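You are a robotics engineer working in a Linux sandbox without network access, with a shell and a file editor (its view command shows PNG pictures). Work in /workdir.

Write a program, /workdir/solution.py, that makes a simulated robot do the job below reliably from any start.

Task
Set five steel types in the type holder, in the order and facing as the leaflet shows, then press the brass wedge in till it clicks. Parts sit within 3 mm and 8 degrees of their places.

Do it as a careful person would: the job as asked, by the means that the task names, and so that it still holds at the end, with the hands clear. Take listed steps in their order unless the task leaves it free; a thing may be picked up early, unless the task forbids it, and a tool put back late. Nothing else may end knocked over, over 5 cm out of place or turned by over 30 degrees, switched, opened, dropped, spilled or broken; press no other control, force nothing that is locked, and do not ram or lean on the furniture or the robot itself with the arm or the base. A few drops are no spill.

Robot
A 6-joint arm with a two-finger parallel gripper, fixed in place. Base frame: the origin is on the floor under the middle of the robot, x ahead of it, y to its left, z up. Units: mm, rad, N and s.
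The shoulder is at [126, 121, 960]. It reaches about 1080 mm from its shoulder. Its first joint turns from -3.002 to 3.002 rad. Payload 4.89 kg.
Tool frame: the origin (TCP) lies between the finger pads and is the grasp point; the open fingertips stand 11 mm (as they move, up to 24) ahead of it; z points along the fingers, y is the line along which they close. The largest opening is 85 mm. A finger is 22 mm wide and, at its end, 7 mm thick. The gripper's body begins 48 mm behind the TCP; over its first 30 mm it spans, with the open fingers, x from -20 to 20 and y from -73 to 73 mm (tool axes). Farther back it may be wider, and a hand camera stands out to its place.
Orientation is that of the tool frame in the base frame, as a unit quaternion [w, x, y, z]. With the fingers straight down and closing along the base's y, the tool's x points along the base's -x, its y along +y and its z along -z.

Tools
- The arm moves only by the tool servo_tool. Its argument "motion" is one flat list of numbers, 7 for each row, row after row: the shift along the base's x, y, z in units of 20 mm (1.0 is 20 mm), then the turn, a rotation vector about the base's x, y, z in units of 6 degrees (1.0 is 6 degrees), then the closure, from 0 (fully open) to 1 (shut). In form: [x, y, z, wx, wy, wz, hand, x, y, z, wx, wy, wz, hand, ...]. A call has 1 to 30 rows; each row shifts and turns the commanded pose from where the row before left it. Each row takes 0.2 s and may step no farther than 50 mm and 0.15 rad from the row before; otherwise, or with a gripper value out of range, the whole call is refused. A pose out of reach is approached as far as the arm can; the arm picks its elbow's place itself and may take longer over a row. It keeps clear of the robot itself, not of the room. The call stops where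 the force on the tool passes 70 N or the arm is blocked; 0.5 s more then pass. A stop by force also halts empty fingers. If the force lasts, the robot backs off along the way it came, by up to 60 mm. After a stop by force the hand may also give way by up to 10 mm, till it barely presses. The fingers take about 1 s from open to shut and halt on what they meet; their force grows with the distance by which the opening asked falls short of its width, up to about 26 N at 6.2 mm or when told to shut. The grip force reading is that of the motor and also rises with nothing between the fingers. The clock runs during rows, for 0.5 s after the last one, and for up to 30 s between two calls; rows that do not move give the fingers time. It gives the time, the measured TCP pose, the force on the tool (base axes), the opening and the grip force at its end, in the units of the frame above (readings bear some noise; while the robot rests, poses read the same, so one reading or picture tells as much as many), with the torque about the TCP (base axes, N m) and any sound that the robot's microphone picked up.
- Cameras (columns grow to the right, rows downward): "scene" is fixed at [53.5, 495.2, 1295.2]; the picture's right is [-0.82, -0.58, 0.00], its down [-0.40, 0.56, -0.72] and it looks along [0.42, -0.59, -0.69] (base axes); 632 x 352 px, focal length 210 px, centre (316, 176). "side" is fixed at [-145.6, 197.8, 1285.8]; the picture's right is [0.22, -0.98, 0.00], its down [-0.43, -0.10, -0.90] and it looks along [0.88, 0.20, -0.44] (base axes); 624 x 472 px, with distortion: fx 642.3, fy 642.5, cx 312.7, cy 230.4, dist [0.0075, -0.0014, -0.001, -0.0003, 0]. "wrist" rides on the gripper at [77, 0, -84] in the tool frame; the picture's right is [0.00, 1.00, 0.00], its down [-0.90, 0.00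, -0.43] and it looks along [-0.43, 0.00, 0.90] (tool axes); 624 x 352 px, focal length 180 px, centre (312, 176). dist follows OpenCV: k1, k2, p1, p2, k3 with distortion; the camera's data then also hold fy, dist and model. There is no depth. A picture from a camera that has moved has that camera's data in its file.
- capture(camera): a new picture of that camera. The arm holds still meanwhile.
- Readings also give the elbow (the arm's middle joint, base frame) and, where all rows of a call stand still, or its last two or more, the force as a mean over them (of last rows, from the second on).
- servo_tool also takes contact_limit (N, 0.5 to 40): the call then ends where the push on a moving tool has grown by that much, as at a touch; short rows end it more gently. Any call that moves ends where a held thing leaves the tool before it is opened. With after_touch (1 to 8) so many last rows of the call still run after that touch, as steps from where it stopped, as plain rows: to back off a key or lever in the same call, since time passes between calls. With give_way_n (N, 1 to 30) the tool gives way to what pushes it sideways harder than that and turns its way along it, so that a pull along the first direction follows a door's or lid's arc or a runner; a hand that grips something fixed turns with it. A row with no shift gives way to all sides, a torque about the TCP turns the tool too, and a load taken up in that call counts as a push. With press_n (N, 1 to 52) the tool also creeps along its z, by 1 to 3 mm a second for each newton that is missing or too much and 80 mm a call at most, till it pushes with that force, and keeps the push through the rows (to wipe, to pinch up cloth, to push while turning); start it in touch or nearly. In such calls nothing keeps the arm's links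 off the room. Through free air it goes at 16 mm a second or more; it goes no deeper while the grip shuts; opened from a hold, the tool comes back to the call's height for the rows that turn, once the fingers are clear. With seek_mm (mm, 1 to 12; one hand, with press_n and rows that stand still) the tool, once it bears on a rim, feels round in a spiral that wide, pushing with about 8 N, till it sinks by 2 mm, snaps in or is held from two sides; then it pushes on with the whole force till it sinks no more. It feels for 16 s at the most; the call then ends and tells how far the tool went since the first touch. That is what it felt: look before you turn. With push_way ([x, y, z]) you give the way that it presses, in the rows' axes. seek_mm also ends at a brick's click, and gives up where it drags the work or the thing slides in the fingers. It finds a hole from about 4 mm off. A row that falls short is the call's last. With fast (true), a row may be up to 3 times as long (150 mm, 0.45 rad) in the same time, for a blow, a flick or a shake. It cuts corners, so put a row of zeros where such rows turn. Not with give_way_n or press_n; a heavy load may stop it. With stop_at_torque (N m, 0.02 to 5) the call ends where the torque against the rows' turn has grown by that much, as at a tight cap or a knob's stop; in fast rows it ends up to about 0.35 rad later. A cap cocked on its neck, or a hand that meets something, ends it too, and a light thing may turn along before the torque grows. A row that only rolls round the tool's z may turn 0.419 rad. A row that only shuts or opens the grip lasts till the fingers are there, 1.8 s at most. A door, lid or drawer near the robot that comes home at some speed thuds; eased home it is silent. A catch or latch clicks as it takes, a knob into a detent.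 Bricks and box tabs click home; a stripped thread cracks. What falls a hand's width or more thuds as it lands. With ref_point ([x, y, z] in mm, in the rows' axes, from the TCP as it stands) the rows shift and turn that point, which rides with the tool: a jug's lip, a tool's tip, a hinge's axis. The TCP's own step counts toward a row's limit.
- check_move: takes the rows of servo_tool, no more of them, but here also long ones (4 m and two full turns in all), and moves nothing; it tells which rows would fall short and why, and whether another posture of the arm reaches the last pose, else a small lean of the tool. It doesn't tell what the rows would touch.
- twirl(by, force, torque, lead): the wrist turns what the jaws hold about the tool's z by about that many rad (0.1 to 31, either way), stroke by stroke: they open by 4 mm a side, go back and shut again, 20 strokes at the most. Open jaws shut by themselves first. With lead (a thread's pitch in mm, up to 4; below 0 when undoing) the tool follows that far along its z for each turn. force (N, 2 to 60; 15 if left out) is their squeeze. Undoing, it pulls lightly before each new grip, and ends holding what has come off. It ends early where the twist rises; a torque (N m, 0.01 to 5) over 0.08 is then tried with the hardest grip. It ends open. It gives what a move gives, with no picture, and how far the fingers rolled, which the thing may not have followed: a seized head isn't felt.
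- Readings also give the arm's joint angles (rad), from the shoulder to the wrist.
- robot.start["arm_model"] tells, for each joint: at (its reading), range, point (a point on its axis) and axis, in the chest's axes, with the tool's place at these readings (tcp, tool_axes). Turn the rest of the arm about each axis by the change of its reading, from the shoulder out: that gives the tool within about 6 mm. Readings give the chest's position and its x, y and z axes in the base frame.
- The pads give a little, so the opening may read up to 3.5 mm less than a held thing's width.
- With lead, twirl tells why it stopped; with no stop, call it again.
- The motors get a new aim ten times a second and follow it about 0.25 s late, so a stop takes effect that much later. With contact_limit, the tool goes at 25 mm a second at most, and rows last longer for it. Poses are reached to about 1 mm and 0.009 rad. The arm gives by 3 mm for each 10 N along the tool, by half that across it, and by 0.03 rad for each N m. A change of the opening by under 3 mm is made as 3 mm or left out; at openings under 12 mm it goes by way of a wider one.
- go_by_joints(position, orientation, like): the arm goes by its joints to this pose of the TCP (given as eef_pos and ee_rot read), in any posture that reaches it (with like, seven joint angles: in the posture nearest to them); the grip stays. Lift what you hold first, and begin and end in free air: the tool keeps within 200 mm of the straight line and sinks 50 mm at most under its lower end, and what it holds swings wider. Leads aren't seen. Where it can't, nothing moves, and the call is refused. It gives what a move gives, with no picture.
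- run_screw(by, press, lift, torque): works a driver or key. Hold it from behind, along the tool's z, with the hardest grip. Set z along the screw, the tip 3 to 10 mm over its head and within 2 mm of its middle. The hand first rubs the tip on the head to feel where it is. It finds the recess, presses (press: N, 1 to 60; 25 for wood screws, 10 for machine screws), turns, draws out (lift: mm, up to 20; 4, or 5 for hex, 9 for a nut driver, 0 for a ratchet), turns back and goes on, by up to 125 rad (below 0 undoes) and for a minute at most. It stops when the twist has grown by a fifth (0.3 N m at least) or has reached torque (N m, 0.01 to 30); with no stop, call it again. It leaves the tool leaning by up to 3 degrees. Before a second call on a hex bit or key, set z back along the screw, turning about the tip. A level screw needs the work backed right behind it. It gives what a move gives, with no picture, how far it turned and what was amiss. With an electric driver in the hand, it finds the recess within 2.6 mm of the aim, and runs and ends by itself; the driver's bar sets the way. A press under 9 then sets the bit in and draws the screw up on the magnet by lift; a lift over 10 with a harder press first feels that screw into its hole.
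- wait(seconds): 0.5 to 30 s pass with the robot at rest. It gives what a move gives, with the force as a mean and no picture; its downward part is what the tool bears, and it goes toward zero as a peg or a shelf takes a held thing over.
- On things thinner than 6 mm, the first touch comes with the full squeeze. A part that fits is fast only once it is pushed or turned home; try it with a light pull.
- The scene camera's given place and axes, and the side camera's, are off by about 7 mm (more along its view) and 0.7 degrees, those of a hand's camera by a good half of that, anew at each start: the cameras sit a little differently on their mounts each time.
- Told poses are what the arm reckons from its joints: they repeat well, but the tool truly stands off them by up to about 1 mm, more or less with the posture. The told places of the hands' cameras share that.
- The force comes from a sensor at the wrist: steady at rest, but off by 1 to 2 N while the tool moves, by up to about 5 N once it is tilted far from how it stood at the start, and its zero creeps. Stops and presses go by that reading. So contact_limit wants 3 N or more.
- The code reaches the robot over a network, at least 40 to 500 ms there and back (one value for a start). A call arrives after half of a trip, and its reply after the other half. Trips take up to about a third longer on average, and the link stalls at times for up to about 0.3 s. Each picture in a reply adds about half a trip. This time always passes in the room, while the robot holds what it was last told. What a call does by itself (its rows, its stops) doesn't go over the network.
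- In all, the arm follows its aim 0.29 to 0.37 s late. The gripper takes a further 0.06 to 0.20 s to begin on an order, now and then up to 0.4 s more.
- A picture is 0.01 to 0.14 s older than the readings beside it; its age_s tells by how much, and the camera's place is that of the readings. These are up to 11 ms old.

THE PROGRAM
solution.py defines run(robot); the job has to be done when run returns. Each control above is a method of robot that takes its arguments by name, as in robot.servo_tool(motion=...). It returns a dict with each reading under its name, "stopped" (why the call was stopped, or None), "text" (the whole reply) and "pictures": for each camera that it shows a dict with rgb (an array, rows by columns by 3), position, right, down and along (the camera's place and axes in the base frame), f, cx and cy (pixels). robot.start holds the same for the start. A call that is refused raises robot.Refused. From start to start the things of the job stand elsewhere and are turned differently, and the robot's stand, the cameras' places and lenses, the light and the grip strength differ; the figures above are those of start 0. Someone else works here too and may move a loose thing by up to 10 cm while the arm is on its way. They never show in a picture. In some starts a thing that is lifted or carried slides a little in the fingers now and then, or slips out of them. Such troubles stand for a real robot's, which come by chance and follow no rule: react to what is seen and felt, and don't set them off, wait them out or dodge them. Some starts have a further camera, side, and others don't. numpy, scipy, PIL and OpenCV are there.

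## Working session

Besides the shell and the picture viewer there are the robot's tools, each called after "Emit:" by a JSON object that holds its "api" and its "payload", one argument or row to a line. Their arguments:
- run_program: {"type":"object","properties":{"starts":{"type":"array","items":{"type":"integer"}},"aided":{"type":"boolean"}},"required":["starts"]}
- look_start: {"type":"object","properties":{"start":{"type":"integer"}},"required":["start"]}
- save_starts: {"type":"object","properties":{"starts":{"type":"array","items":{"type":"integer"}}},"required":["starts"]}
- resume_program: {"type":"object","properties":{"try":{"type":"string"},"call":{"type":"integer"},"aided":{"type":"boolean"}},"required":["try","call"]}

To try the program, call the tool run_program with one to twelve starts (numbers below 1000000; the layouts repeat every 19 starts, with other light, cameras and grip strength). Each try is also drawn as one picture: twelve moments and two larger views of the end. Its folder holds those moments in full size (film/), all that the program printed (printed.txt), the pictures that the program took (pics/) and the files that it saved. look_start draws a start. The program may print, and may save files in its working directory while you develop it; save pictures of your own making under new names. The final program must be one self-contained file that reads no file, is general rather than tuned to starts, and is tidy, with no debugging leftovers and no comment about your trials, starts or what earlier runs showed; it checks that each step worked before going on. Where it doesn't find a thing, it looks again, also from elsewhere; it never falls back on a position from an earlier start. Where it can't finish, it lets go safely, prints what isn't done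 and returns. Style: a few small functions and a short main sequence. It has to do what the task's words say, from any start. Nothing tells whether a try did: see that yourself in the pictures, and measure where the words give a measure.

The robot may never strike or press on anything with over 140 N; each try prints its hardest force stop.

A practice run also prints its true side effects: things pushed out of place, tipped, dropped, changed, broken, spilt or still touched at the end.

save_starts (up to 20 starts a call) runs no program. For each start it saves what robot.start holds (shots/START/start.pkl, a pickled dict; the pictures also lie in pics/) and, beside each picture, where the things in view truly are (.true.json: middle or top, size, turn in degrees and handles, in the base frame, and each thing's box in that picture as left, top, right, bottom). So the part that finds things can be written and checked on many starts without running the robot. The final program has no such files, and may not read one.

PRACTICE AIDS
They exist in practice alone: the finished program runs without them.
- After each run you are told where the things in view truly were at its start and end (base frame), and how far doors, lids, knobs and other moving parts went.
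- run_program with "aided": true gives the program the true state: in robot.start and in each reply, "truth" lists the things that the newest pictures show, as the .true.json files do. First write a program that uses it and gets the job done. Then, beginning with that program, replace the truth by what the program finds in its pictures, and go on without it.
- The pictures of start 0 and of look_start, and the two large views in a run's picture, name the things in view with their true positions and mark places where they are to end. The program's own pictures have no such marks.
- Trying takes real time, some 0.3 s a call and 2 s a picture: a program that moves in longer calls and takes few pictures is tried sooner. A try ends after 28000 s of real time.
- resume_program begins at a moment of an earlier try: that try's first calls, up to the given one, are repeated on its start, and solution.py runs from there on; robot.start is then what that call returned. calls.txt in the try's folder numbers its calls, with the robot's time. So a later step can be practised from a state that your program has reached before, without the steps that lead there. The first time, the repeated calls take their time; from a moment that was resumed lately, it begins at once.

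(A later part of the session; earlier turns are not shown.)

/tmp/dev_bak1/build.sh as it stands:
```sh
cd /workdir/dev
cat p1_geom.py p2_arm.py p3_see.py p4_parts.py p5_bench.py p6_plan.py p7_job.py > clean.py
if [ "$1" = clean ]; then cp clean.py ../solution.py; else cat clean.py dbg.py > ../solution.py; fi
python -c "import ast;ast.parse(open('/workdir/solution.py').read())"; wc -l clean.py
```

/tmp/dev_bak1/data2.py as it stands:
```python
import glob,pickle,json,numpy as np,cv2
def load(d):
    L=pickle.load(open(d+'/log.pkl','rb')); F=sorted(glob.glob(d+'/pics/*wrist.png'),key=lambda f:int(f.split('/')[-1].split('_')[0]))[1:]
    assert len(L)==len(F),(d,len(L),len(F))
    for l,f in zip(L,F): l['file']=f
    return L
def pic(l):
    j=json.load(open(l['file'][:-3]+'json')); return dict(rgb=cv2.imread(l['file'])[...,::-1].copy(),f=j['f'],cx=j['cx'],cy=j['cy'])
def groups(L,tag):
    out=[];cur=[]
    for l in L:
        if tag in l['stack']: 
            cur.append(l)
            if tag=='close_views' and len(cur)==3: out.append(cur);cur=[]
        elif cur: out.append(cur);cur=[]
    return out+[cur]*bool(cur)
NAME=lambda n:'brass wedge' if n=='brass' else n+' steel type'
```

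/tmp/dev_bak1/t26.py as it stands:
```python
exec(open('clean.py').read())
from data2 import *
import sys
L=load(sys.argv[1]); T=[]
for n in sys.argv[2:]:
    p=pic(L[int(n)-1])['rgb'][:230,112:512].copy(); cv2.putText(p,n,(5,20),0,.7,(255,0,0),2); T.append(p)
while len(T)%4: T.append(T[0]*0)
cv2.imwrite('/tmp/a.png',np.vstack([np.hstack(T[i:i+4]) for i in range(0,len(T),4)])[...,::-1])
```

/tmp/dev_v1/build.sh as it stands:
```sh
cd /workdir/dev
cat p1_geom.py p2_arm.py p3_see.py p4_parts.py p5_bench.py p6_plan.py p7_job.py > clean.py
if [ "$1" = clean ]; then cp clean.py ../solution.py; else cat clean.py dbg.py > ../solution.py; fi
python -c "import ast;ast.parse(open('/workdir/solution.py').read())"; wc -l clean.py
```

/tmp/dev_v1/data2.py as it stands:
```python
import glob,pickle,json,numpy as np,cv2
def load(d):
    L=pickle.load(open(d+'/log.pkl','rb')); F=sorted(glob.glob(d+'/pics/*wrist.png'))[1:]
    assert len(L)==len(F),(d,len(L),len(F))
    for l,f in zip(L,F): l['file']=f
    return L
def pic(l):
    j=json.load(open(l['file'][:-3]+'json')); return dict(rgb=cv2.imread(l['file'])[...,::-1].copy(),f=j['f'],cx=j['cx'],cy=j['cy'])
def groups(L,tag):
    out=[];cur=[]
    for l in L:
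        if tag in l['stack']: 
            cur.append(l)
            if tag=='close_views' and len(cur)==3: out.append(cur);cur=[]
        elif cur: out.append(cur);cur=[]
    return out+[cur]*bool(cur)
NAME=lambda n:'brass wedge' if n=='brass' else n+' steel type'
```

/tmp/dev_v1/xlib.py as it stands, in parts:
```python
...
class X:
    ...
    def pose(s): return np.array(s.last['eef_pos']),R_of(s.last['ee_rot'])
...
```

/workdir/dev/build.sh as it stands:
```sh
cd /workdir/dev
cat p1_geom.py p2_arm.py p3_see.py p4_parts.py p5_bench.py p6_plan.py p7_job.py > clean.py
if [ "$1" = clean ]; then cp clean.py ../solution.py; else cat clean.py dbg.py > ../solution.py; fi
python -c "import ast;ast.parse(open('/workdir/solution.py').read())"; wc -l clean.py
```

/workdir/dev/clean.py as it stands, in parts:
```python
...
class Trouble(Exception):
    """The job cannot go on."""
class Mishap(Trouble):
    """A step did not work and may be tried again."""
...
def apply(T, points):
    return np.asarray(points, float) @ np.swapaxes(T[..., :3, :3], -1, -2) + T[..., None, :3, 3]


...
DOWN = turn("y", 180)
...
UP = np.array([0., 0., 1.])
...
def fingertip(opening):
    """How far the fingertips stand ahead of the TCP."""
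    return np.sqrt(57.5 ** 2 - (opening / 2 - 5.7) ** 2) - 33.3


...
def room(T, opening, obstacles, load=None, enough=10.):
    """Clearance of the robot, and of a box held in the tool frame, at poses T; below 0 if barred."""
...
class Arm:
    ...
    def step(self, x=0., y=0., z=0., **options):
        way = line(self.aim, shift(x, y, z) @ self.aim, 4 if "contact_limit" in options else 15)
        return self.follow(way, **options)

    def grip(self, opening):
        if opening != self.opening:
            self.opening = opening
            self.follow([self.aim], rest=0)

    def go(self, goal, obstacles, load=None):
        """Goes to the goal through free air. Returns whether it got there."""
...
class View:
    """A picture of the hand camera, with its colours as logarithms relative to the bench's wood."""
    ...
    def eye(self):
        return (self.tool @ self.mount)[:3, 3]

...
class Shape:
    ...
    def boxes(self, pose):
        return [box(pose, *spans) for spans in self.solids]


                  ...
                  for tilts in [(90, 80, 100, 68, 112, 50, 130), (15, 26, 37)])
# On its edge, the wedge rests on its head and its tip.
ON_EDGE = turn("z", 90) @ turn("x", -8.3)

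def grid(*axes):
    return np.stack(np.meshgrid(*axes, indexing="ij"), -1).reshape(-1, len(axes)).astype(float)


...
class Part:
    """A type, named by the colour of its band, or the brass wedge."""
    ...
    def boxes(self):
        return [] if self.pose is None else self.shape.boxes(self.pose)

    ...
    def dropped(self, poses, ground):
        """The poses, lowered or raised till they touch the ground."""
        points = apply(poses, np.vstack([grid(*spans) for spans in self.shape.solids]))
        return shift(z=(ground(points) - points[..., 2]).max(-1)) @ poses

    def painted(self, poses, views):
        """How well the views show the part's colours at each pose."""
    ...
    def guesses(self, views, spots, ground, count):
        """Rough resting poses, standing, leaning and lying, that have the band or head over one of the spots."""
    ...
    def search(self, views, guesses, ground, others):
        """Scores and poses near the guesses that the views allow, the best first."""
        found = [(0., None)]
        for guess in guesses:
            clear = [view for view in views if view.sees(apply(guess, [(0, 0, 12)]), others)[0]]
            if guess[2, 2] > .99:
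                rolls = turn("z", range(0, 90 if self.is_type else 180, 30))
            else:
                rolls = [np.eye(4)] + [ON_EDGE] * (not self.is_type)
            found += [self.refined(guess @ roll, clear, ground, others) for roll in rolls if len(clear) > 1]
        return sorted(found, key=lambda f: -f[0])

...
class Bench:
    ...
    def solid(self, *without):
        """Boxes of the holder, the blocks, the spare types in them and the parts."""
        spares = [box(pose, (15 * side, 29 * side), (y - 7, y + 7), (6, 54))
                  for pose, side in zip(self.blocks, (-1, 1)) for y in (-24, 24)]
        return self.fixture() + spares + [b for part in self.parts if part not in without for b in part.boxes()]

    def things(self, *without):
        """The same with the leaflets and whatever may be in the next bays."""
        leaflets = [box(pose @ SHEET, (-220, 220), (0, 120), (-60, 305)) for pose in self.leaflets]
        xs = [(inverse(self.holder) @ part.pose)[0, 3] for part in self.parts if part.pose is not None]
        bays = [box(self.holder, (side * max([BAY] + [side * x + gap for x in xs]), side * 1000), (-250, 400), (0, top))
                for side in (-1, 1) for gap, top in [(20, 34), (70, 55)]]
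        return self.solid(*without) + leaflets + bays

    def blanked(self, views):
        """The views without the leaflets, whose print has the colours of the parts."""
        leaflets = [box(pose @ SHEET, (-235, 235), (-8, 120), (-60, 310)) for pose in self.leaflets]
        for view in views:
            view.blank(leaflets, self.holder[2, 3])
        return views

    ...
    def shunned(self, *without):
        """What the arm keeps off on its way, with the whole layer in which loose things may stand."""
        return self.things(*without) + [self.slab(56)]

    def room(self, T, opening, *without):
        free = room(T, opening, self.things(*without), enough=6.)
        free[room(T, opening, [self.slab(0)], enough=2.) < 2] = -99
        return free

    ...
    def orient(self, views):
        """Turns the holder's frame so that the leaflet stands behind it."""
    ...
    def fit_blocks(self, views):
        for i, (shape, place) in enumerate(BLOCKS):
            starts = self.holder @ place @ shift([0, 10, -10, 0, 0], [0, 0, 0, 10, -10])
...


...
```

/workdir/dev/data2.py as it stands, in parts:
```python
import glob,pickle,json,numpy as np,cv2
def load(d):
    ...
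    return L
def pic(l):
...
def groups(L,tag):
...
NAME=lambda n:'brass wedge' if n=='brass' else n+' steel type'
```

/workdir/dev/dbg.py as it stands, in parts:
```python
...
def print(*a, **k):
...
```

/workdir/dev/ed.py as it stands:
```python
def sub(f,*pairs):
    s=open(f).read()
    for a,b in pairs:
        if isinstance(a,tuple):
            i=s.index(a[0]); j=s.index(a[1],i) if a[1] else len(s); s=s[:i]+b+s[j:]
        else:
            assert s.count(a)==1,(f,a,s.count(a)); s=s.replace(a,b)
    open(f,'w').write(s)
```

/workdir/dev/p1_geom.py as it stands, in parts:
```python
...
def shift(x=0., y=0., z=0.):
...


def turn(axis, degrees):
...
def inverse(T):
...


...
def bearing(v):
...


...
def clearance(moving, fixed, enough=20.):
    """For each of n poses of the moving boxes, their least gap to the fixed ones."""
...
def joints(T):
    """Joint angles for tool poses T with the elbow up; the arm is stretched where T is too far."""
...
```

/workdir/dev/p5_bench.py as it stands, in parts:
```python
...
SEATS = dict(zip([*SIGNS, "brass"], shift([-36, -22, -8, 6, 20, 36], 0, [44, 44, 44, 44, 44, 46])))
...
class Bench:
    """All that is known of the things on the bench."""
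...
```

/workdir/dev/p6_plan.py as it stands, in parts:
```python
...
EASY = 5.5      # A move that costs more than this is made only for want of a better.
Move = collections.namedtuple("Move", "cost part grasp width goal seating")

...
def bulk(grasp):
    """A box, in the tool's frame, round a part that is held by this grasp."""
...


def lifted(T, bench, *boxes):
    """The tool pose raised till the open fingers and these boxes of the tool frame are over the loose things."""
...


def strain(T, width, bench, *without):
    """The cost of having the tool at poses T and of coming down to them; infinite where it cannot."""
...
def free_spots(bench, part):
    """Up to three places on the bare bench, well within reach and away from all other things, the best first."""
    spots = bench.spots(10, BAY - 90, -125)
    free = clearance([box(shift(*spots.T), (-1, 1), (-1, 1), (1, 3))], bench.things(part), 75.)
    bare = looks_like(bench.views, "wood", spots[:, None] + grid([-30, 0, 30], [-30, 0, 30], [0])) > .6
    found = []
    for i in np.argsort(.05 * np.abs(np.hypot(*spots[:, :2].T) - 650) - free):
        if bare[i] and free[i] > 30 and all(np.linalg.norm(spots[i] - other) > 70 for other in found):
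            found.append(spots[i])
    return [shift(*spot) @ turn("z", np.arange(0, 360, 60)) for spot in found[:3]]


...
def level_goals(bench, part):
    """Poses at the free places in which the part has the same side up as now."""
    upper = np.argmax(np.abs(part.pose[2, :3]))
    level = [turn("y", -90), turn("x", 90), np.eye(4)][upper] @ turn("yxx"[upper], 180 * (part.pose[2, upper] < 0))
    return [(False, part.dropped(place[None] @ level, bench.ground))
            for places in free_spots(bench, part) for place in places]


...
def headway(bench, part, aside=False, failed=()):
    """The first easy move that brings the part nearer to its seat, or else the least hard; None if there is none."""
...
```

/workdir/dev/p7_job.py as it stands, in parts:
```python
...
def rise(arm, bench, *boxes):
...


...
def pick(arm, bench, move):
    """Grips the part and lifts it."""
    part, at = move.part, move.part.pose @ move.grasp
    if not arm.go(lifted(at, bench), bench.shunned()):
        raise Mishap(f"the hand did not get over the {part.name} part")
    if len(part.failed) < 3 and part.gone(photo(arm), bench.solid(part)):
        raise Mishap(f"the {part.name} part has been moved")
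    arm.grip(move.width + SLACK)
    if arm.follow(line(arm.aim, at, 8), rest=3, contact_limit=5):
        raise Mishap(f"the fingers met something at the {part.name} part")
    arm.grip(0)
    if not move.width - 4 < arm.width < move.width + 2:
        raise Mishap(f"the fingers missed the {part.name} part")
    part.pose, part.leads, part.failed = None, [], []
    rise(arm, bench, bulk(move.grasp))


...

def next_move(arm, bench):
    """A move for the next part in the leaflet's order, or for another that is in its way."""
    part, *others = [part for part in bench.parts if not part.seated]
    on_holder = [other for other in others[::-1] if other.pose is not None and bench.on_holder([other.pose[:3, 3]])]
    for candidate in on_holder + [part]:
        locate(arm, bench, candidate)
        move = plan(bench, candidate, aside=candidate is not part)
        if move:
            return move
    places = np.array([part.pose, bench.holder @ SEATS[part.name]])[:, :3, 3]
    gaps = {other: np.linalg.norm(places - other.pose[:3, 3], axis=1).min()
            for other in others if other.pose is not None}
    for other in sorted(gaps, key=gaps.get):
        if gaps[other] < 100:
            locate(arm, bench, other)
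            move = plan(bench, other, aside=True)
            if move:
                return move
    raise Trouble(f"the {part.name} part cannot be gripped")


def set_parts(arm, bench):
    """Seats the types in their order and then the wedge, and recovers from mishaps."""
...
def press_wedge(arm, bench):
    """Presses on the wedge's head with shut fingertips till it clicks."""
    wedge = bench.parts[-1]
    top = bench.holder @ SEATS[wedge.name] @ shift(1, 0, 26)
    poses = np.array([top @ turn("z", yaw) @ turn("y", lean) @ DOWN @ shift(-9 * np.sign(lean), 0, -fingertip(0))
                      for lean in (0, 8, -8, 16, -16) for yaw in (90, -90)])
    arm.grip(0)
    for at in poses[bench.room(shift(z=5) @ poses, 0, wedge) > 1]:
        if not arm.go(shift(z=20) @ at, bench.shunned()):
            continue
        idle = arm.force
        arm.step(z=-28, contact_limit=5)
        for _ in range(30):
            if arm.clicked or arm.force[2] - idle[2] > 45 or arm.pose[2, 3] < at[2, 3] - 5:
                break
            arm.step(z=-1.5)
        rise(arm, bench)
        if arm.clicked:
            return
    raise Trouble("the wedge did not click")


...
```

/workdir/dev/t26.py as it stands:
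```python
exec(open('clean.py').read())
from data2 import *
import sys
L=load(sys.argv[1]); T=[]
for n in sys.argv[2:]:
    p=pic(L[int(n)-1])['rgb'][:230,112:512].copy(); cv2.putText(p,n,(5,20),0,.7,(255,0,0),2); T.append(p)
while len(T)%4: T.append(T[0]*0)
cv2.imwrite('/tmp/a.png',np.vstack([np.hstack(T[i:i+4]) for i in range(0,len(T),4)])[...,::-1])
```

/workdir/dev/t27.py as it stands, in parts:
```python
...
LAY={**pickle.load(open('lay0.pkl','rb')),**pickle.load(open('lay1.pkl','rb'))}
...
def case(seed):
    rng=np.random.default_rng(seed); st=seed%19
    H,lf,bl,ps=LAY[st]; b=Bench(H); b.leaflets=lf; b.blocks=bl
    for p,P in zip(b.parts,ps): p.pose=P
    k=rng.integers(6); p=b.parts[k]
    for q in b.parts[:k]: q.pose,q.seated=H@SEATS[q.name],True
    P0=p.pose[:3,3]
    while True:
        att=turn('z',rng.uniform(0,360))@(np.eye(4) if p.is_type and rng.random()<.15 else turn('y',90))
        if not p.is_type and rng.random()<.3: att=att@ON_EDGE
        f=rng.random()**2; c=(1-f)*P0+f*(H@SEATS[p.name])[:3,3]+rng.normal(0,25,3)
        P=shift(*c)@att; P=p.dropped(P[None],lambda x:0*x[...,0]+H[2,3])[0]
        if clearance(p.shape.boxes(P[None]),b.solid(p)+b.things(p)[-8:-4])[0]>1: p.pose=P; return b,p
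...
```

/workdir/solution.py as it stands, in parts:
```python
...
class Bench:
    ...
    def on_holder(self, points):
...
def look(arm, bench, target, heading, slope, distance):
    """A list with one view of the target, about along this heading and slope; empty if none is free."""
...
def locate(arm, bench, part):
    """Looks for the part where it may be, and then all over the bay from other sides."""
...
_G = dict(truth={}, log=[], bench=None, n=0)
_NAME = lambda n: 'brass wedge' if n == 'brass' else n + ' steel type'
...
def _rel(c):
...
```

```bash
cd /workdir/dev; export OMP_NUM_THREADS=1 OPENBLAS_NUM_THREADS=1; cat > t32.py <<'E'
__name__='x'
exec(open('t27.py').read())
H,lf,bl,ps=LAY[1]; b=Bench(H); b.leaflets=lf; b.blocks=bl
for p,P in zip(b.parts,ps): p.pose=P
b.parts[0].pose=H@SEATS['white']; b.parts[3].pose=H@shift(-125,-115,24)
p=b.parts[1]
for a in (-90,90,0,180,-60,-120):
    p.pose=H@shift(115,-125,7)@turn('z',a)@turn('y',90); CNT.clear(); m=headway(b,p)
    if m: print(a,round(m.cost,1),dict(CNT),joints(lifted(p.pose@m.grasp,b,bulk(m.grasp))),joints(lifted(m.goal@m.grasp,b,bulk(m.grasp))))
    else: print(a,None)
E
python t32.py; grep -A3 -m1 'go False' ../runs/020_start96/dbg.txt | head -1; grep -n -m3 -B1 -A1 'reach' ../runs/020_start96/calls.txt | cut -c1-200; sed -n 1,3p ../runs/020_start96/calls.txt | cut -c1-200; sh ../rep.sh 020 | grep -E '^start(26|67|112|109|3|98) ' | cut -c1-1000
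```

```text
-90 0.1 {'last': 0, 0: 1} [  8.  47.  70. 120.  70. -81.] [-1. 75. 22. 42. 37. 29.]
90 0.1 {'last': 50, 50: 1} [ 21.  57.  47.  98. 109. 112.] [-1. 75. 22. 42. 37. 29.]
0 0.1 {'last': 50, 50: 1} [  13.   68.   24.   72.   86. -168.] [-1. 75. 22. 42. 37. 29.]
180 0.1 {'last': 0, 0: 1} [ 16.  44.  81. 144.  96.  15.] [-1. 75. 22. 42. 37. 29.]
-60 0.1 {'last': 0, 0: 1} [   8.   53.   56.  101.   71. -113.] [-1. 75. 22. 42. 37. 29.]
-120 0.1 {'last': 0, 0: 1} [  9.  44.  79. 136.  75. -49.] [-1. 75. 22. 42. 37. 29.]
  go False [ -2.5  19.4  -6.  -91.2  51.9 -90.5] [-1. 75. 22. 42. 37. 29.]
1 2.8 s servo_tool
2 3.1 s capture
3 7.1 s servo_tool
start109 8 moves: part slipped out. | OK | END t 665.9 pics 83 cpu 92 
start112 7 moves:  go True [-0.4 1.2 -0.1 -0. -0.2 0. ] [ 58. -12. 123. 146. 83. -10.] | OK | END t 645.1 pics 65 cpu 70 
start26 20 moves: part slipped out. | part slipped out. | part slipped out. | part slipped out. | fingers missed the white part | part slipped out. |  inspect True brass e2.1 score 0.13 [-188.9 109.2 7.6] pic 167 | fingers met something at the  | part slipped out. | part slipped out. | OK | END t 2026.6 pics 237 cpu 382 
start3 8 moves: OK | END t 618.0 pics 70 cpu 77 
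start67 10 moves:  go False [ 0.3 -6.4 -3.8 3.4 5.3 8.2] [-110. -10. 122. 143. 74. -24.] | part slipped out. | part slipped out. |  sink 20.2 [-1.6 -2.7 2.7] |  sink 20.1 [-1.1 -1.9 2.7] |  sink 20.3 [-1.1 -3. 2.7] |  sink 20.3 [-1.7 -2.7 2.7] | OK | END t 955.1 pics 106 cpu 148 
start98 10 moves:  sink 17.8 [1.8 0.6 1.4] | part slipped out. | OK | END t 786.7 pics 93 cpu 101 
```

```bash
cd /workdir; grep -n -A12 'inspect True brass' runs/020_start26/dbg.txt | head -24 | cut -c1-140; cd dev; python t26.py ../runs/020_start26 165 166 167 168; grep -B3 -A2 -m1 'sink 20.2' ../runs/020_start67/dbg.txt | cut -c1-140
```

```text
60:  inspect True brass e1.2 score 0.39  [-189.6  107.4    6.7] pic 149
61-  plan brass seat=False cost -2.0 w22 tilt 0/0 tip [ 4.   0.  17.4] goal [ -75.  -115.     6.7] cpu 2
62-  REPLY 1322.4 stopped in row 5: the held thing left the tool; the commande {}
63-Looking again: the part slipped out.
64-  found brass e1.4
65:  inspect True brass e2.1 score 0.13  [-188.9  109.2    7.6] pic 167
66-  plan brass seat=False cost -2.3 w14 tilt 7/5 tip [ 0.  -3.4 -1.7] goal [ -75.  -115.    10.7] cpu 4
67-Looking again: the fingers met something at the brass part.
68-  found brass e1.3
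69:  inspect True brass e1.3 score 0.39  [-189.2  109.3    6.7] pic 185
70-  plan brass seat=False cost -2.0 w22 tilt 0/0 tip [ 4.   0.  17.4] goal [ -75.  -115.     6.7] cpu 2
71-  in hand err [ 0.8 -0.5  0. ] tilt 90 yaw -8.0 w 22.0 pic 187
72-    sink -0.3 [ 0.3  0.7 -0.5]
73:  inspect True brass e1.2 score 0.47  [ -74.9 -114.4    6.7] pic 190
74-  plan brass seat=True cost 2.9 w22 tilt 60/30 tip [-5.8  0.   9.4] goal [36.  0. 46.] cpu 1
75-  REPLY 1646.7 stopped in row 14: the held thing left the tool; the command {}
76-Looking again: the part slipped out.
77-  found brass e1.2
78:  inspect True brass e1.2 score 0.37  [-35.1 -83.4   6.7] pic 208
79-  plan brass seat=False cost -2.0 w22 tilt 0/0 tip [ 4.   0.  17.4] goal [ -75.  -115.     6.7] cpu 2
80-  in hand err [ 2.  -0.4 -1. ] tilt 90 yaw 41.0 w 22.0 pic 210
81-    sink 0.6 [-0.1  0.9  0.4]
82:  inspect True brass e1.2 score 0.45  [ -75.1 -114.4    6.7] pic 213
83-  plan brass seat=True cost 2.9 w22 tilt 60/30 tip [-5.8  0.   9.4] goal [36.  0. 46.] cpu 0
  inspect True brass e1.7 score 0.38  [-51.5 142.8   6.7] pic 100
  plan brass seat=True cost 3.3 w22 tilt 40/50 tip [-2.7  0.   7.9] goal [36. -0. 46.] cpu 1
  in hand err [ 3.3 -0.   0. ] tilt 4 yaw 90.0 w 22.1 pic 102
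    sink 20.2 [-1.6 -2.7  2.7]
    sink 20.1 [-1.1 -1.9  2.7]
    sink 20.3 [-1.1 -3.   2.7]
```

View /tmp/a.png

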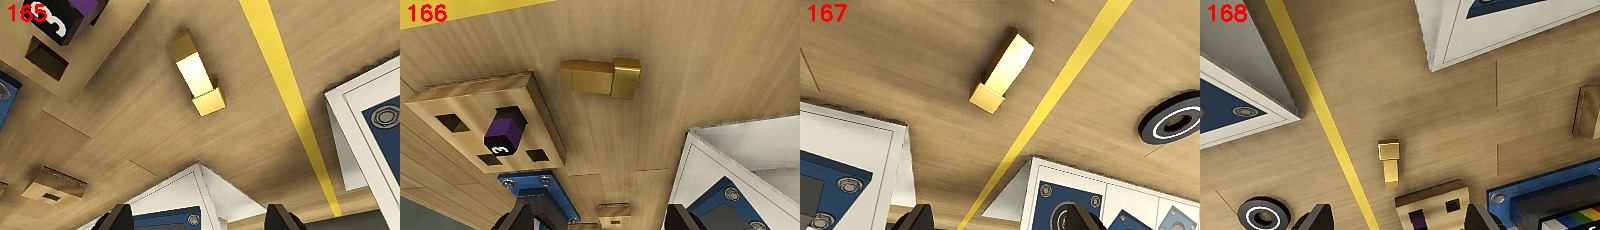

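```bash
cd /workdir/dev; export OMP_NUM_THREADS=1 OPENBLAS_NUM_THREADS=1; cat > t33.py <<'E'
exec(open('clean.py').read())
from data2 import *
import sys,re
np.set_printoptions(precision=2,suppress=True)
d,n,name=sys.argv[1:4]; L=load(d); View.mount=L[-1]['mount']; b=Bench(L[-1]['holder'])
V=[View(pic(l),l['tool']) for l in groups(L,'overview')[0]]; b.orient(V); b.fit_blocks(V)
g=L[int(n)-3:int(n)]; t=g[-1]['truth'][NAME(name)]; c=np.array(t['centre']); V=b.blanked([View(pic(l),l['tool']) for l in g]); p=Part(name); print(t['yaw'],t['tilt'])
for off in ([1,1,0],[12,0,0],[-12,0,0]):
  spots=c+grid(np.arange(-24,25,3),np.arange(-24,25,3),[0])+off
  G=list(p.guesses(V,spots,b.ground,3)); print(off)
  for P in G[6:]: print('  guess',P[:3,3]-c,P[:3,2],p.painted(P[None],V))
  for s,P in p.search(V,G,b.ground,b.solid())[:3]: print(round(s,2),P[:3,3]-c,P[:3,2],P[2,:3],p.painted(P[None],V))
E
python t33.py ../runs/020_start26 167 brass
```

```text
-103.0 90
[1, 1, 0]
  guess [-1.25 -0.17  1.07] [0.31 0.95 0.  ] [0.72]
  guess [-0.78 -0.91  1.07] [0.1  0.99 0.  ] [0.72]
  guess [-0.22 -0.09  1.07] [-0.1  -0.99  0.  ] [0.69]
0.37 [-0.28 -0.61  1.07] [0.22 0.98 0.  ] [-1.  0.  0.] [0.78]
0.37 [-0.28 -0.61  1.07] [0.22 0.98 0.  ] [-1.  0.  0.] [0.78]
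0.16 [-0.26 -0.07  0.99] [0.21 0.97 0.15] [0.   0.99 0.15] [0.76]
[12, 0, 0]
  guess [ 0.75 -1.17  1.07] [0.31 0.95 0.  ] [0.72]
  guess [1.22 1.09 1.07] [0.1  0.99 0.  ] [0.69]
  guess [ 1.78 -1.09  1.07] [-0.1  -0.99  0.  ] [0.69]
0.37 [-0.28 -0.61  1.07] [0.22 0.98 0.  ] [-1.  0.  0.] [0.78]
0.37 [-0.28 -0.61  1.07] [0.22 0.98 0.  ] [-1.  0.  0.] [0.78]
0.16 [ 0.07 -0.16  0.64] [0.22 0.96 0.14] [-0.02  0.99  0.14] [0.75]
[-12, 0, 0]
  guess [ 0.75 -1.17  1.07] [0.31 0.95 0.  ] [0.72]
  guess [1.22 1.09 1.07] [0.1  0.99 0.  ] [0.69]
  guess [ 1.78 -1.09  1.07] [-0.1  -0.99  0.  ] [0.69]
0.37 [-0.28 -0.61  1.07] [0.22 0.98 0.  ] [-1.  0.  0.] [0.78]
0.37 [-0.28 -0.61  1.07] [0.22 0.98 0.  ] [-1.  0.  0.] [0.78]
0.16 [ 0.07 -0.16  0.64] [0.22 0.96 0.14] [-0.02  0.99  0.14] [0.75]
```

```bash
cd /workdir/dev; export OMP_NUM_THREADS=1 OPENBLAS_NUM_THREADS=1; python - <<'E'
from ed import sub
sub('p4_parts.py',
('''                rolls = [np.eye(4)] + [ON_EDGE] * (not self.is_type)
''','''                rolls = [np.eye(4)] if self.is_type else WEDGE_SIDES
'''),
(('# On its edge, the wedge','\n\ndef grid'),'''# A lying wedge may point either way, and be flat or on its edge, where it rests on its head and its tip.
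WEDGE_SIDES = [way @ side for way in turn("x", [0, 180]) for side in (np.eye(4), turn("z", 90) @ turn("x", -8.3))]
'''))
sub('t27.py',('att@ON_EDGE','att@WEDGE_SIDES[1]'))
E
sh build.sh; awk 'length>120' clean.py; grep -n -B2 -A3 'WEDGE_SIDES =' clean.py; (timeout 500 python t25.py ../runs/020_start{26,67} > /tmp/m0.txt 2>&1 &) ; timeout 500 python t25.py ../runs/020_start{3,98,109,112} > /tmp/m1.txt 2>&1; sleep 20; cat /tmp/m0.txt /tmp/m1.txt
```

```text
1265 clean.py
488-                  for tilts in [(90, 80, 100, 68, 112, 50, 130), (15, 26, 37)])
489-# A lying wedge may point either way, and be flat or on its edge, where it rests on its head and its tip.
490:WEDGE_SIDES = [way @ side for way in turn("x", [0, 180]) for side in (np.eye(4), turn("z", 90) @ turn("x", -8.3))]
491-
492-
493-def grid(*axes):
020_start26....................
020_start67..... gr61:.37>.36(e3 t0/0).. re93:.38>.38(e3 t0/0).
020_start3..... br54:.26>.25(e1 t82/82) br59:.31>.31(e1 t82/82).
020_start98..... br54:.27>.27(e0 t81/82) br59:.32>.32(e1 t83/82)...
020_start109........
020_start112.......
```

```bash
cd /workdir/dev; export OMP_NUM_THREADS=1 OPENBLAS_NUM_THREADS=1; cat > t34.py <<'E'
__name__='x'
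exec(open('t27.py').read())
def case(seed):
    rng=np.random.default_rng(seed); st=seed%19
    H,lf,bl,ps=LAY[st]; b=Bench(H); b.leaflets=lf; b.blocks=bl
    for p,P in zip(b.parts,ps): p.pose=P
    k=rng.integers(6); p=b.parts[k]
    for q in b.parts[:k]: q.pose,q.seated=H@SEATS[q.name],True
    P0=p.pose[:3,3]
    while True:
        f=rng.random()**1.5; c=(1-f)*P0+f*(H@SEATS[p.name])[:3,3]+rng.normal(0,25,3)
        tl=np.arange(18,163,4); P=shift(c[0],c[1],H[2,3])@turn('z',rng.uniform(0,360))@turn('y',tl)
        P=p.dropped(P,lambda x:0*x[...,0]+H[2,3])
        for i in range(80):
            bad=clearance(p.shape.boxes(P),b.solid(p),1.)<0
            if not bad.any(): break
            P[bad,2,3]+=1
        P=P[np.argmin(P[:,2,3])]
        if 9<P[2,3]-H[2,3]<52 and abs(P[2,2])<.93: p.pose=P; return b,p
for seed in range(*map(int,sys.argv[1:4])):
    b,p=case(seed); rel=inverse(b.holder)@p.pose; out=f"{seed} L{seed%19} {p.name} {rel[:3,3]} a{bearing(rel[:,2]):.0f} t{np.degrees(np.arccos(rel[2,2])):.0f}:"; t=time.time()
    for i in range(7):
        try: m=next_move(None,b)
        except Trouble: out+=' FAIL'; break
        kind='S' if m.seating else 'u' if abs(m.goal[2,:3]-m.part.pose[2,:3]).max()>.5 else 'r'
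        out+=f" {kind}{'' if m.part is p else '('+m.part.name[:2]+')'}{m.cost:.1f}"
        m.part.pose=m.goal@turn('z',90*np.random.randint(4)*(m.part.is_type and m.goal[2,2]>.99))
        if m.seating: break
    else: out+=' LOOP'
    print(out,f'{time.time()-t:.0f}s',flush=True)
E
(timeout 400 python t34.py 0 500 2 > /tmp/m0.txt 2>&1 &) ; timeout 400 python t34.py 1 500 2 > /tmp/m1.txt 2>&1; cat /tmp/m0.txt /tmp/m1.txt | wc -l; cat /tmp/m0.txt /tmp/m1.txt | grep -cE ' r-?[0-9]';  cat /tmp/m0.txt /tmp/m1.txt | grep -E 'FAIL|LOOP|Error|TOPBAD|NOAPP|CNT' | head -40
```

```text
82
28
10 L10 red [ 29. -38.  15.] a27 t90: FAIL 2s
16 L16 yellow [54. 36. 28.] a67 t154: FAIL 37s
38 L0 blue [-6. 29. 31.] a14 t150: r(ye)-3.0 FAIL 75s
42 L4 white [-65.  23.  38.] a134 t154: r(bl)-2.1 r(gr)-3.0 FAIL 92s
54 L16 blue [-68.  18.  38.] a139 t146: r(gr)-3.0 FAIL 95s
13 L13 brass [16. 26. 49.] a-19 t70: FAIL 1s
19 L0 yellow [ 14. -26.  47.] a-101 t142: FAIL 44s
59 L2 red [48. 36. 28.] a58 t154: FAIL 36s
61 L4 green [-35. -42.  13.] a-1 t110: r(re)-3.0 FAIL 7s
65 L8 blue [ 33. -32.  15.] a176 t90: r(gr)-2.9 r(re)-3.0 r(ye)-3.0 FAIL 26s
85 L9 red [-178.  -30.   29.] a-74 t154: FAIL 54s
89 L13 brass [-5. 46. 13.] a-35 t70: FAIL 1s
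```

```bash
cd /workdir/dev; export OMP_NUM_THREADS=1 OPENBLAS_NUM_THREADS=1; python - <<'E'
from ed import sub
sub('p6_plan.py',
('''    """Poses at the free places in which the part has the same side up as now."""
    upper = np.argmax(np.abs(part.pose[2, :3]))
''','''    """Poses at the free places in which the part stands as it does now, or else lies on its lowest side."""
    upper = 2 if part.pose[2, 2] > .99 else np.argmax(np.abs(part.pose[2, :2]))
'''))
open('p6_plan.py','a').write('''

def pressing(points, yaws, leans):
    """Tool poses that put the shut fingertips, or their lower edge, on one of the points; the least leaning first."""
    lean, yaw = grid(leans, yaws).T[..., None]
    tips = turn("z", yaw) @ turn("y", lean) @ DOWN @ shift(9 * np.sign(lean), 0, -fingertip(0))
    return (shift(*np.transpose(points)) @ tips).reshape(-1, 4, 4)


def plan_drag(bench, part):
    """A tool pose on the part's back and a shift that draws it toward open ground and the robot; None if none."""
    ways = apply(turn("z", np.arange(0, 360, 15)), grid(range(10, 91, 10), [0], [0]))
    ends = shift(*ways.reshape(-1, 3).T) @ shift(z=1.5) @ part.pose
    free = clearance(part.shape.boxes(ends), bench.things(part), 25.)
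    free[(inverse(bench.holder) @ ends)[:, 1, 3] < FRONT] = -np.inf
    passable = np.minimum.accumulate(free.reshape(len(ways), -1), axis=1).ravel() > -2
    merit = free - .2 * np.hypot(*ends[:, :2, 3].T) + .1 * np.linalg.norm(ways, axis=-1).ravel()
    points = apply(part.pose, part.shape.points * [.7, .7, .8])
    points = points[points[:, 2] > points[:, 2].max() - 2]
    points = points[np.argsort(np.linalg.norm(points - points.mean(0), axis=1))[::3]] + 2 * UP
    poses = pressing(points, np.arange(0, 360, 30), (0, 20, 40, 60))
    poses = poses[np.isfinite(strain(poses, 0, bench, part))]
    for way in ways.reshape(-1, 3)[passable][np.argsort(-merit[passable])][:30]:
        fine = np.all([bench.room(shift(*share * way) @ poses, 0, part) > 1 for share in (.25, .5, .75, 1)], axis=0)
        if fine.any():
            return poses[fine][0], way
    return None
''')
sub('p6_plan.py',('BAY - 90, -125','BAY - 90, FRONT'),('Move = collections','FRONT = -125    # Parts are put no nearer to the bench\'s edge than this.\nMove = collections'))
sub('p7_job.py',
('def next_move(','''def drag(arm, bench, part):
    """Draws a part that cannot be gripped to another place, with shut fingertips pressed lightly on its back."""
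    found = plan_drag(bench, part)
    if not found or not arm.go(lifted(found[0], bench), bench.shunned()):
        raise Trouble(f"the {part.name} part cannot be gripped")
    at, way = found
    arm.grip(0)
    if arm.step(z=at[2, 3] - 5 - arm.aim[2, 3], contact_limit=4):
        arm.step(z=-1)
        arm.step(*way, contact_limit=12)
    rise(arm, bench)


def next_move('''),
('''    raise Trouble(f"the {part.name} part cannot be gripped")


def set_parts''','''    drag(arm, bench, part)
    raise Mishap(f"the {part.name} part had to be dragged")


def set_parts'''),
(('    top = bench.holder @ SEATS[wedge','    arm.grip(0)\n    for at'),'''    head = apply(bench.holder @ SEATS[wedge.name], [(1, 0, 26)])
    poses = pressing(head, bench.heading + np.array([90, -90]), (0, 8, -8, 16, -16))
'''))
for f in ('t27.py','t34.py'):
    sub(f,("        except Trouble: out+=' FAIL'; break","        except Mishap: out+=f' D{(inverse(b.holder)@p.pose)[:2,3]}'; continue\n        except Trouble: out+=' FAIL'; break"))
sub('t27.py',("def case(","""def drag(arm,b,p):
    f=plan_drag(b,p)
    if not f: raise Trouble()
    p.pose=shift(*f[1])@p.pose
    P=shift(*p.pose[:3,3])@turn('z',bearing(p.pose[:,2]))@turn('y',90); P=p.dropped(P[None],lambda x:0*x[...,0]+b.holder[2,3])
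    if abs(p.pose[2,1])<.5 and clearance(p.shape.boxes(P),b.solid(p))[0]>0: p.pose=P[0]
def case("""),("for seed in range(*map(int,sys.argv[1:4])):","for seed in eval(sys.argv[1]):"),("        f=rng.random()**2; c=(1-f)*P0+f*(H@SEATS[p.name])[:3,3]+rng.normal(0,25,3)\n","        if UNI: c=sp[rng.integers(len(sp))]\n        else: f=rng.random()**2; c=(1-f)*P0+f*(H@SEATS[p.name])[:3,3]+rng.normal(0,25,3)\n"),
("    P0=p.pose[:3,3]\n","    P0=p.pose[:3,3]; UNI=len(sys.argv)>2; sp=b.spots(4,262,-190); sp=sp[apply(inverse(H),sp)[:,1]<150]\n"))
sub('t34.py',("for seed in range(*map(int,sys.argv[1:4])):","for seed in eval(sys.argv[1]):"))
E
sh build.sh; awk 'length>120' clean.py
(timeout 560 python t34.py 10,16,38,42,54,13,19,59,61,65,85,89 > /tmp/m0.txt 2>&1 &) ; (timeout 200 python t27.py 160,350,269,315,345; timeout 360 python t27.py 14,82,92,120,140,146,158,174,234,288,316,41,51,145,183,239,241,363 u) > /tmp/m1.txt 2>&1; sleep 20; cat /tmp/m0.txt /tmp/m1.txt
```

```text
1306 clean.py
10 L10 red [ 29. -38.  15.] a27 t90: D[-49. -83.] r-2.7 u0.1 S-0.6 10s
16 L16 yellow [54. 36. 28.] a67 t154: u1.2 u0.1 S-0.7 5s
38 L0 blue [-6. 29. 31.] a14 t150: u3.5 u0.1 S-0.7 5s
42 L4 white [-65.  23.  38.] a134 t154: r(bl)-2.1 u-0.6 u0.1 S-2.4 9s
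54 L16 blue [-68.  18.  38.] a139 t146: u-0.9 u2.1 S-0.6 7s
13 L13 brass [16. 26. 49.] a-19 t70: D[-62.  71.] r-0.4 S3.1 4s
19 L0 yellow [ 14. -26.  47.] a-101 t142: u-1.0 u0.1 S-0.7 7s
59 L2 red [48. 36. 28.] a58 t154: D[-30.  81.] r-2.7 u0.1 S-0.6 9s
61 L4 green [-35. -42.  13.] a-1 t110: r(re)-3.0 D[-122.  -66.] u2.2 S-0.7 13s
65 L8 blue [ 33. -32.  15.] a176 t90: r(gr)-2.9 r(re)-3.0 r(ye)-3.0 D[  10. -119.] u1.3 S-0.7 33s
85 L9 red [-178.  -30.   29.] a-74 t154: u-0.6 u0.1 S-0.7 7s
89 L13 brass [-5. 46. 13.] a-35 t70: D[-83.  91.] r-2.0 S3.1 4s
160 L8 white [99. 29.  7.] a-103: r(gr)-2.9 r(ye)-3.0 D[ 99. -41.] r-1.4 u1.5 S-2.4 22s
350 L8 green [44. 58.  7.] a162: r(br)-0.6 r(ye)-3.0 D[-43.  82.] u0.9 S-0.7 18s
269 L3 brass [60. 54. 10.] a161: D[-27.  78.] u0.1 S-2.2 5s
315 L11 yellow [33. 59.  7.] a-43: D[-54.  82.] u0.1 S-0.7 6s
345 L3 blue [106. 106.   7.] a142: r(br)0.2 D[126. 111.] r0.9 u0.1 S-0.7 9s
14 L14 white [170.  98.   7.] a130: D[122. 111.] r-2.7 u0.1 S-2.4 9s
82 L6 red [258.  46.   7.] a-52: FAIL 1s
92 L16 green [50. 54.  7.] a27: r(ye)-2.4 D[-37.  77.] r-2.7 u0.1 S-0.6 12s
120 L6 blue [182.  98.   7.] a21: r(re)-3.0 D[124. 113.] r0.2 u0.1 S-0.7 10s
140 L7 yellow [ 86. -42.   7.] a-136: D[  22. -106.] u0.1 S-0.7 6s
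146 L13 brass [154. 102.   7.] a137: D[128. 117.] r2.6 S3.1 3s
158 L6 green [242. 138.   7.] a-80: r(re)-3.0 FAIL 5s
174 L3 green [218.  22.   7.] a-60: r(br)0.2 D[218. -68.] r0.7 u0.1 S-0.7 9s
234 L6 green [154. 102.   7.] a162: r(re)-3.0 D[ 90. 166.] r3.2 u0.1 S-0.7 10s
288 L3 blue [106.  90.   7.] a-45: r(br)0.2 D[127. 111.] r0.9 u0.1 S-0.6 9s
316 L12 white [258.  -6.   7.] a19: r(re)-3.0 FAIL 5s
41 L3 yellow [234. 150.  24.] a0: r(br)0.2 FAIL 3s
51 L13 green [230. -42.   7.] a111: r(re)-3.0 D[152. -87.] r-2.7 u0.1 S-0.7 11s
145 L12 yellow [246. -18.   7.] a75: D[182. -82.] r-1.3 u0.1 S-0.7 6s
183 L12 brass [234.  26.   7.] a-35: FAIL 0s
239 L11 red [-258.  142.    7.] a88: D[-235.   55.] u2.3 S-0.7 5s
241 L13 green [ 42. 150.   7.] a153: r(re)-3.0 D[-48. 150.] r-0.9 u0.1 S-0.7 12s
363 L2 white [234. -14.   7.] a-33: r(bl)-3.0 FAIL 5s
```

```bash
cd /workdir/dev; cat > /tmp/x.py <<'E'

def set_parts(arm, bench):
    for part in bench.parts:
        if part.pose[2, 2] < .9 or bench.on_holder([part.pose[:3, 3]]):
            for _ in range(2):
                locate(arm, bench, part); f = plan_drag(bench, part); o = part.pose
                print('DRAG', part.name, _rel(o[:3, 3]), 'way', f[1], 'tool z', f[0][:3, 2] * 10)
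                drag(arm, bench, part); print('   after', arm.force, _G['text'][:100])
                part.pose = shift(*f[1]) @ o
                look(arm, bench, part.pose[:3, 3], bench.heading, 20, 250)
                t = _G['truth'][_NAME(part.name)]; print('   moved', t['centre'] - o[:3, 3], t['tilt'], t['yaw'])
                part.pose[:3, 3] = t['centre']
    raise Trouble('test')
E
sh build.sh; cat /tmp/x.py >> ../solution.py
```

```text
1306 clean.py
```

Emit:
{"api": "run_program", "payload": {
  "starts": [42,26],
  "aided": true
}}

```text
start 42: the program ran to its end; ended at 310 s after 126 calls; force stops 0; side effects: none; picture: runs/021_start42/film.png
truly, at the start (base frame, mm): white steel type middle [581.0, 471.0, 747.0], turned -95.0 degrees; blue steel type middle [719.0, 437.0, 772.0], turned -146.0 degrees; green steel type middle [631.0, 353.0, 764.0], turned 110.0 degrees; yellow steel type middle [638.0, 548.0, 764.0], turned 149.0 degrees; red steel type middle [676.0, 293.0, 764.0], turned -14.0 degrees; brass wedge middle [594.0, 526.0, 747.0], turned -92.0 degrees; purple steel type middle [503.0, 447.0, 770.0], turned 0.0 degrees; type block middle [525.0, 423.0, 751.0], turned 0.0 degrees; bearing roller middle [371.0, 333.0, 756.0], turned 0.0 degrees; bearing roller middle [371.0, 373.0, 756.0], turned 0.0 degrees; bearing roller middle [371.0, 413.0, 756.0], turned 0.0 degrees; roller block middle [350.0, 373.0, 746.0], turned 0.0 degrees; bearing roller middle [329.0, 373.0, 756.0], turned 0.0 degrees; bearing roller middle [329.0, 413.0, 756.0], turned 0.0 degrees; wedge block middle [730.0, 508.0, 752.0], turned 0.0 degrees
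truly, at the end (base frame, mm): white steel type middle [492.0, 501.0, 747.0], turned -91.0 degrees; blue steel type middle [659.0, 477.0, 747.0], turned -109.0 degrees; green steel type middle [631.0, 353.0, 764.0], turned 110.0 degrees; yellow steel type middle [638.0, 548.0, 764.0], turned 149.0 degrees; red steel type middle [676.0, 293.0, 764.0], turned -14.0 degrees; brass wedge middle [486.0, 562.0, 747.0], turned -92.0 degrees; purple steel type middle [503.0, 447.0, 770.0], turned 0.0 degrees; leaflet middle [658.0, 723.0, 873.0], turned 5.0 degrees; type block middle [525.0, 423.0, 751.0], turned 0.0 degrees; black end plate middle [335.0, 493.0, 744.0], turned 180.0 degrees; bearing roller middle [371.0, 413.0, 756.0], turned 0.0 degrees; bearing roller middle [329.0, 413.0, 756.0], turned 0.0 degrees; bearing roller middle [371.0, 373.0, 756.0], turned 0.0 degrees; leaflet middle [215.0, 677.0, 873.0], turned 0.0 degrees; roller block middle [350.0, 373.0, 746.0], turned 0.0 degrees; bearing roller middle [329.0, 373.0, 756.0], turned 0.0 degrees
The job is not done: test. Parts not set: white, blue, green

start 26: the program ran to its end; ended at 272 s after 93 calls; force stops 0; side effects: none; picture: runs/021_start26/film.png
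truly, at the start (base frame, mm): white steel type middle [637.0, 517.0, 747.0], turned 104.0 degrees; blue steel type middle [702.0, 380.0, 764.0], turned -160.0 degrees; green steel type middle [612.0, 588.0, 764.0], turned -156.0 degrees; yellow steel type middle [545.0, 308.0, 764.0], turned -177.0 degrees; red steel type middle [491.0, 556.0, 764.0], turned 99.0 degrees; brass wedge middle [440.0, 561.0, 747.0], turned -102.0 degrees
truly, at the end (base frame, mm): white steel type middle [607.0, 532.0, 747.0], turned -34.0 degrees; blue steel type middle [702.0, 380.0, 764.0], turned -160.0 degrees; green steel type middle [612.0, 588.0, 764.0], turned -156.0 degrees; yellow steel type middle [545.0, 308.0, 764.0], turned -177.0 degrees; red steel type middle [491.0, 556.0, 764.0], turned 99.0 degrees; brass wedge middle [396.0, 447.0, 747.0], turned -102.0 degrees; purple steel type middle [453.0, 497.0, 770.0], turned 0.0 degrees; bearing roller middle [321.0, 423.0, 756.0], turned 0.0 degrees; bearing roller middle [321.0, 383.0, 756.0], turned 0.0 degrees; bearing roller middle [321.0, 463.0, 756.0], turned 0.0 degrees; type block middle [475.0, 473.0, 751.0], turned 0.0 degrees; bearing roller middle [279.0, 423.0, 756.0], turned 0.0 degrees; roller block middle [300.0, 423.0, 746.0], turned 0.0 degrees; bearing roller middle [279.0, 463.0, 756.0], turned 0.0 degrees; black end plate middle [285.0, 543.0, 744.0], turned 180.0 degrees; wedge block middle [680.0, 558.0, 752.0], turned 0.0 degrees
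The job is not done: test. Parts not set: white, blue, green
```

```bash
cd /workdir; for d in runs/021_start*; do grep -vE 'TRUTH|^  [a-z]+ \[' $d/dbg.txt | cut -c1-130; done
```

```text
holder [629.1 446.8 740. ] -0.5 pics 4 t 19.2
  found white e0.9 blue e0.2 green e0.5 yellow e0.7 red e0.1 brass e1.0
survey 12 [629.9 452.7 739.7] 0.0 mount [ 0.3  1.7  4.3 -0.6  0.   0.1] cpu 66
  inspect True white e1.2 score 0.43  [ 6.1 64.9  7. ] pic 19
DRAG white [ 6.1 64.9  7. ] way [-86.9  23.3   0. ] tool z [  0.   0. -10.]
   after [-0.4  0.9  0.5] time: 142.4
eef_pos: [548.0, 541.4, 841.8]
ee_rot: [-0.003, 0.0, 1.0, 0.001]
contact_force: [-0.3, 0
   moved [-80.   21.4   0.3] 90 -86.0
  inspect True white e0.4 score 0.38  [-74.1  86.4   7. ] pic 23
DRAG white [-74.1  86.4   7. ] way [-25.   43.3   0. ] tool z [  0.   0. -10.]
   after [-0.9  1.1  0.1] time: 177.1
eef_pos: [554.5, 540.4, 841.0]
ee_rot: [-0.004, 0.0, 1.0, 0.001]
contact_force: [-1.0, 1
   moved [51.1 -7.1  0.3] 90 -34.0
  inspect True brass e1.1 score 0.37  [-189.5  107.6    6.7] pic 27
DRAG brass [-189.5  107.6    6.7] way [-45.  -77.9   0. ] tool z [  0.   0. -10.]
   after [-0.   1.1  0.4] time: 221.6
eef_pos: [390.4, 484.6, 841.3]
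ee_rot: [-0.002, -0.001, 1.0, 0.002]
contact_force: [0.1,
   moved [-33.4 -59.3   0.6] 90 -102.0
  inspect True brass e1.0 score 0.30  [-223.2   47.6    6.7] pic 31
DRAG brass [-223.2   47.6    6.7] way [-23.3 -86.9   0. ] tool z [  0.   0. -10.]
   after [-0.3  0.3 -0.1] time: 265.4
eef_pos: [387.4, 413.2, 841.5]
ee_rot: [-0.003, -0.002, 1.0, 0.0]
contact_force: [-0.3, 
   moved [-10.7 -53.3   0.6] 90 -102.0
The job is not done: test. Parts not set: white, blue, green, yellow, red, brass.
END t 272.3 pics 32 cpu 83 
holder [680.  396.2 733. ] -0.5 pics 4 t 15.5
  found white e1.1 blue e0.2 green e0.7 yellow e0.4 red e0.7 brass e1.1
survey 12 [680.1 403.2 739.3] -0.1 mount [ 3.5  4.  13.7  0.2 -0.1  0.1] cpu 66
  inspect True white e1.3 score 0.33  [-100.1   68.3    7. ] pic 19
DRAG white [-100.1   68.3    7. ] way [-45.   77.9   0. ] tool z [  0.   0. -10.]
   after [-0.1  0.2 -1.1] time: 120.9
eef_pos: [538.3, 551.9, 841.4]
ee_rot: [-0.003, 0.001, 1.0, 0.0]
contact_force: [0.0, 0.
   moved [-33.1  62.4   0.7] 90 -80.0
  inspect True white e1.0 score 0.42  [-133.2  131.3    7. ] pic 23
DRAG white [-133.2  131.3    7. ] way [-86.9 -23.3   0. ] tool z [  0.   0. -10.]
   after [ 0.2  0.3 -0.5] time: 152.0
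eef_pos: [545.9, 535.5, 840.7]
ee_rot: [0.002, 0.0, 1.0, 0.0]
contact_force: [0.5, 0.5, 
   moved [-55.  -33.7   0.7] 90 -91.0
  inspect True blue e0.7 score 0.19 yaw err -0 [39.  33.8 32. ] pic 27
DRAG blue [39.  33.8 32. ] way [-77.9  45.    0. ] tool z [  0.   0. -10.]
   after [-0.1  0.8 -0.5] time: 191.3
eef_pos: [643.3, 479.7, 843.7]
ee_rot: [0.002, 0.0, 1.0, 0.0]
contact_force: [-0.2, 0.5,
   moved [-23.2  18.  -24.3] 90 -109.0
  inspect True blue e1.4 score 0.28  [14.8 52.4  7. ] pic 31
DRAG blue [14.8 52.4  7. ] way [-43.3  25.    0. ] tool z [  0.   0. -10.]
   after [ 0.1  0.6 -0.8] time: 228.6
eef_pos: [651.0, 480.3, 841.5]
ee_rot: [0.0, -0.002, 1.0, 0.002]
contact_force: [0.2, 0.
   moved [-35.9  21.4   0.7] 90 -109.0
  inspect True brass e1.0 score 0.35  [-86.  122.6   6.7] pic 35
DRAG brass [-86.  122.6   6.7] way [-60.   0.   0.] tool z [  0.   0. -10.]
   after [ 0.2  0.6 -0.8] time: 267.2
eef_pos: [538.7, 527.1, 841.1]
ee_rot: [-0.003, -0.003, 1.0, -0.001]
contact_force: [0.4
   moved [-49.2   1.    1. ] 90 -92.0
  inspect True brass e1.0 score 0.36  [-135.4  123.5    6.7] pic 39
DRAG brass [-135.4  123.5    6.7] way [-69.3  40.    0. ] tool z [  0.   0. -10.]
   after [ 0.8  0.3 -0. ] time: 305.4
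eef_pos: [480.0, 567.0, 841.4]
ee_rot: [-0.003, -0.002, 1.0, -0.003]
contact_force: [1.0
   moved [-58.8  35.2   1. ] 90 -92.0
The job is not done: test. Parts not set: white, blue, green, yellow, red, brass.
END t 309.5 pics 40 cpu 89 
```

```bash
cd /workdir/dev; python - <<'E'
from ed import sub
sub('p7_job.py',
('''    """Draws a part that cannot be gripped to another place, with shut fingertips pressed lightly on its back."""
    found = plan_drag(bench, part)
''','''    """Draws a lying part that cannot be gripped to another place, with shut fingertips pressed lightly on it."""
    found = part.pose[2, 2] < .99 and plan_drag(bench, part)
'''))
E
sh build.sh
```

```text
1306 clean.py
```

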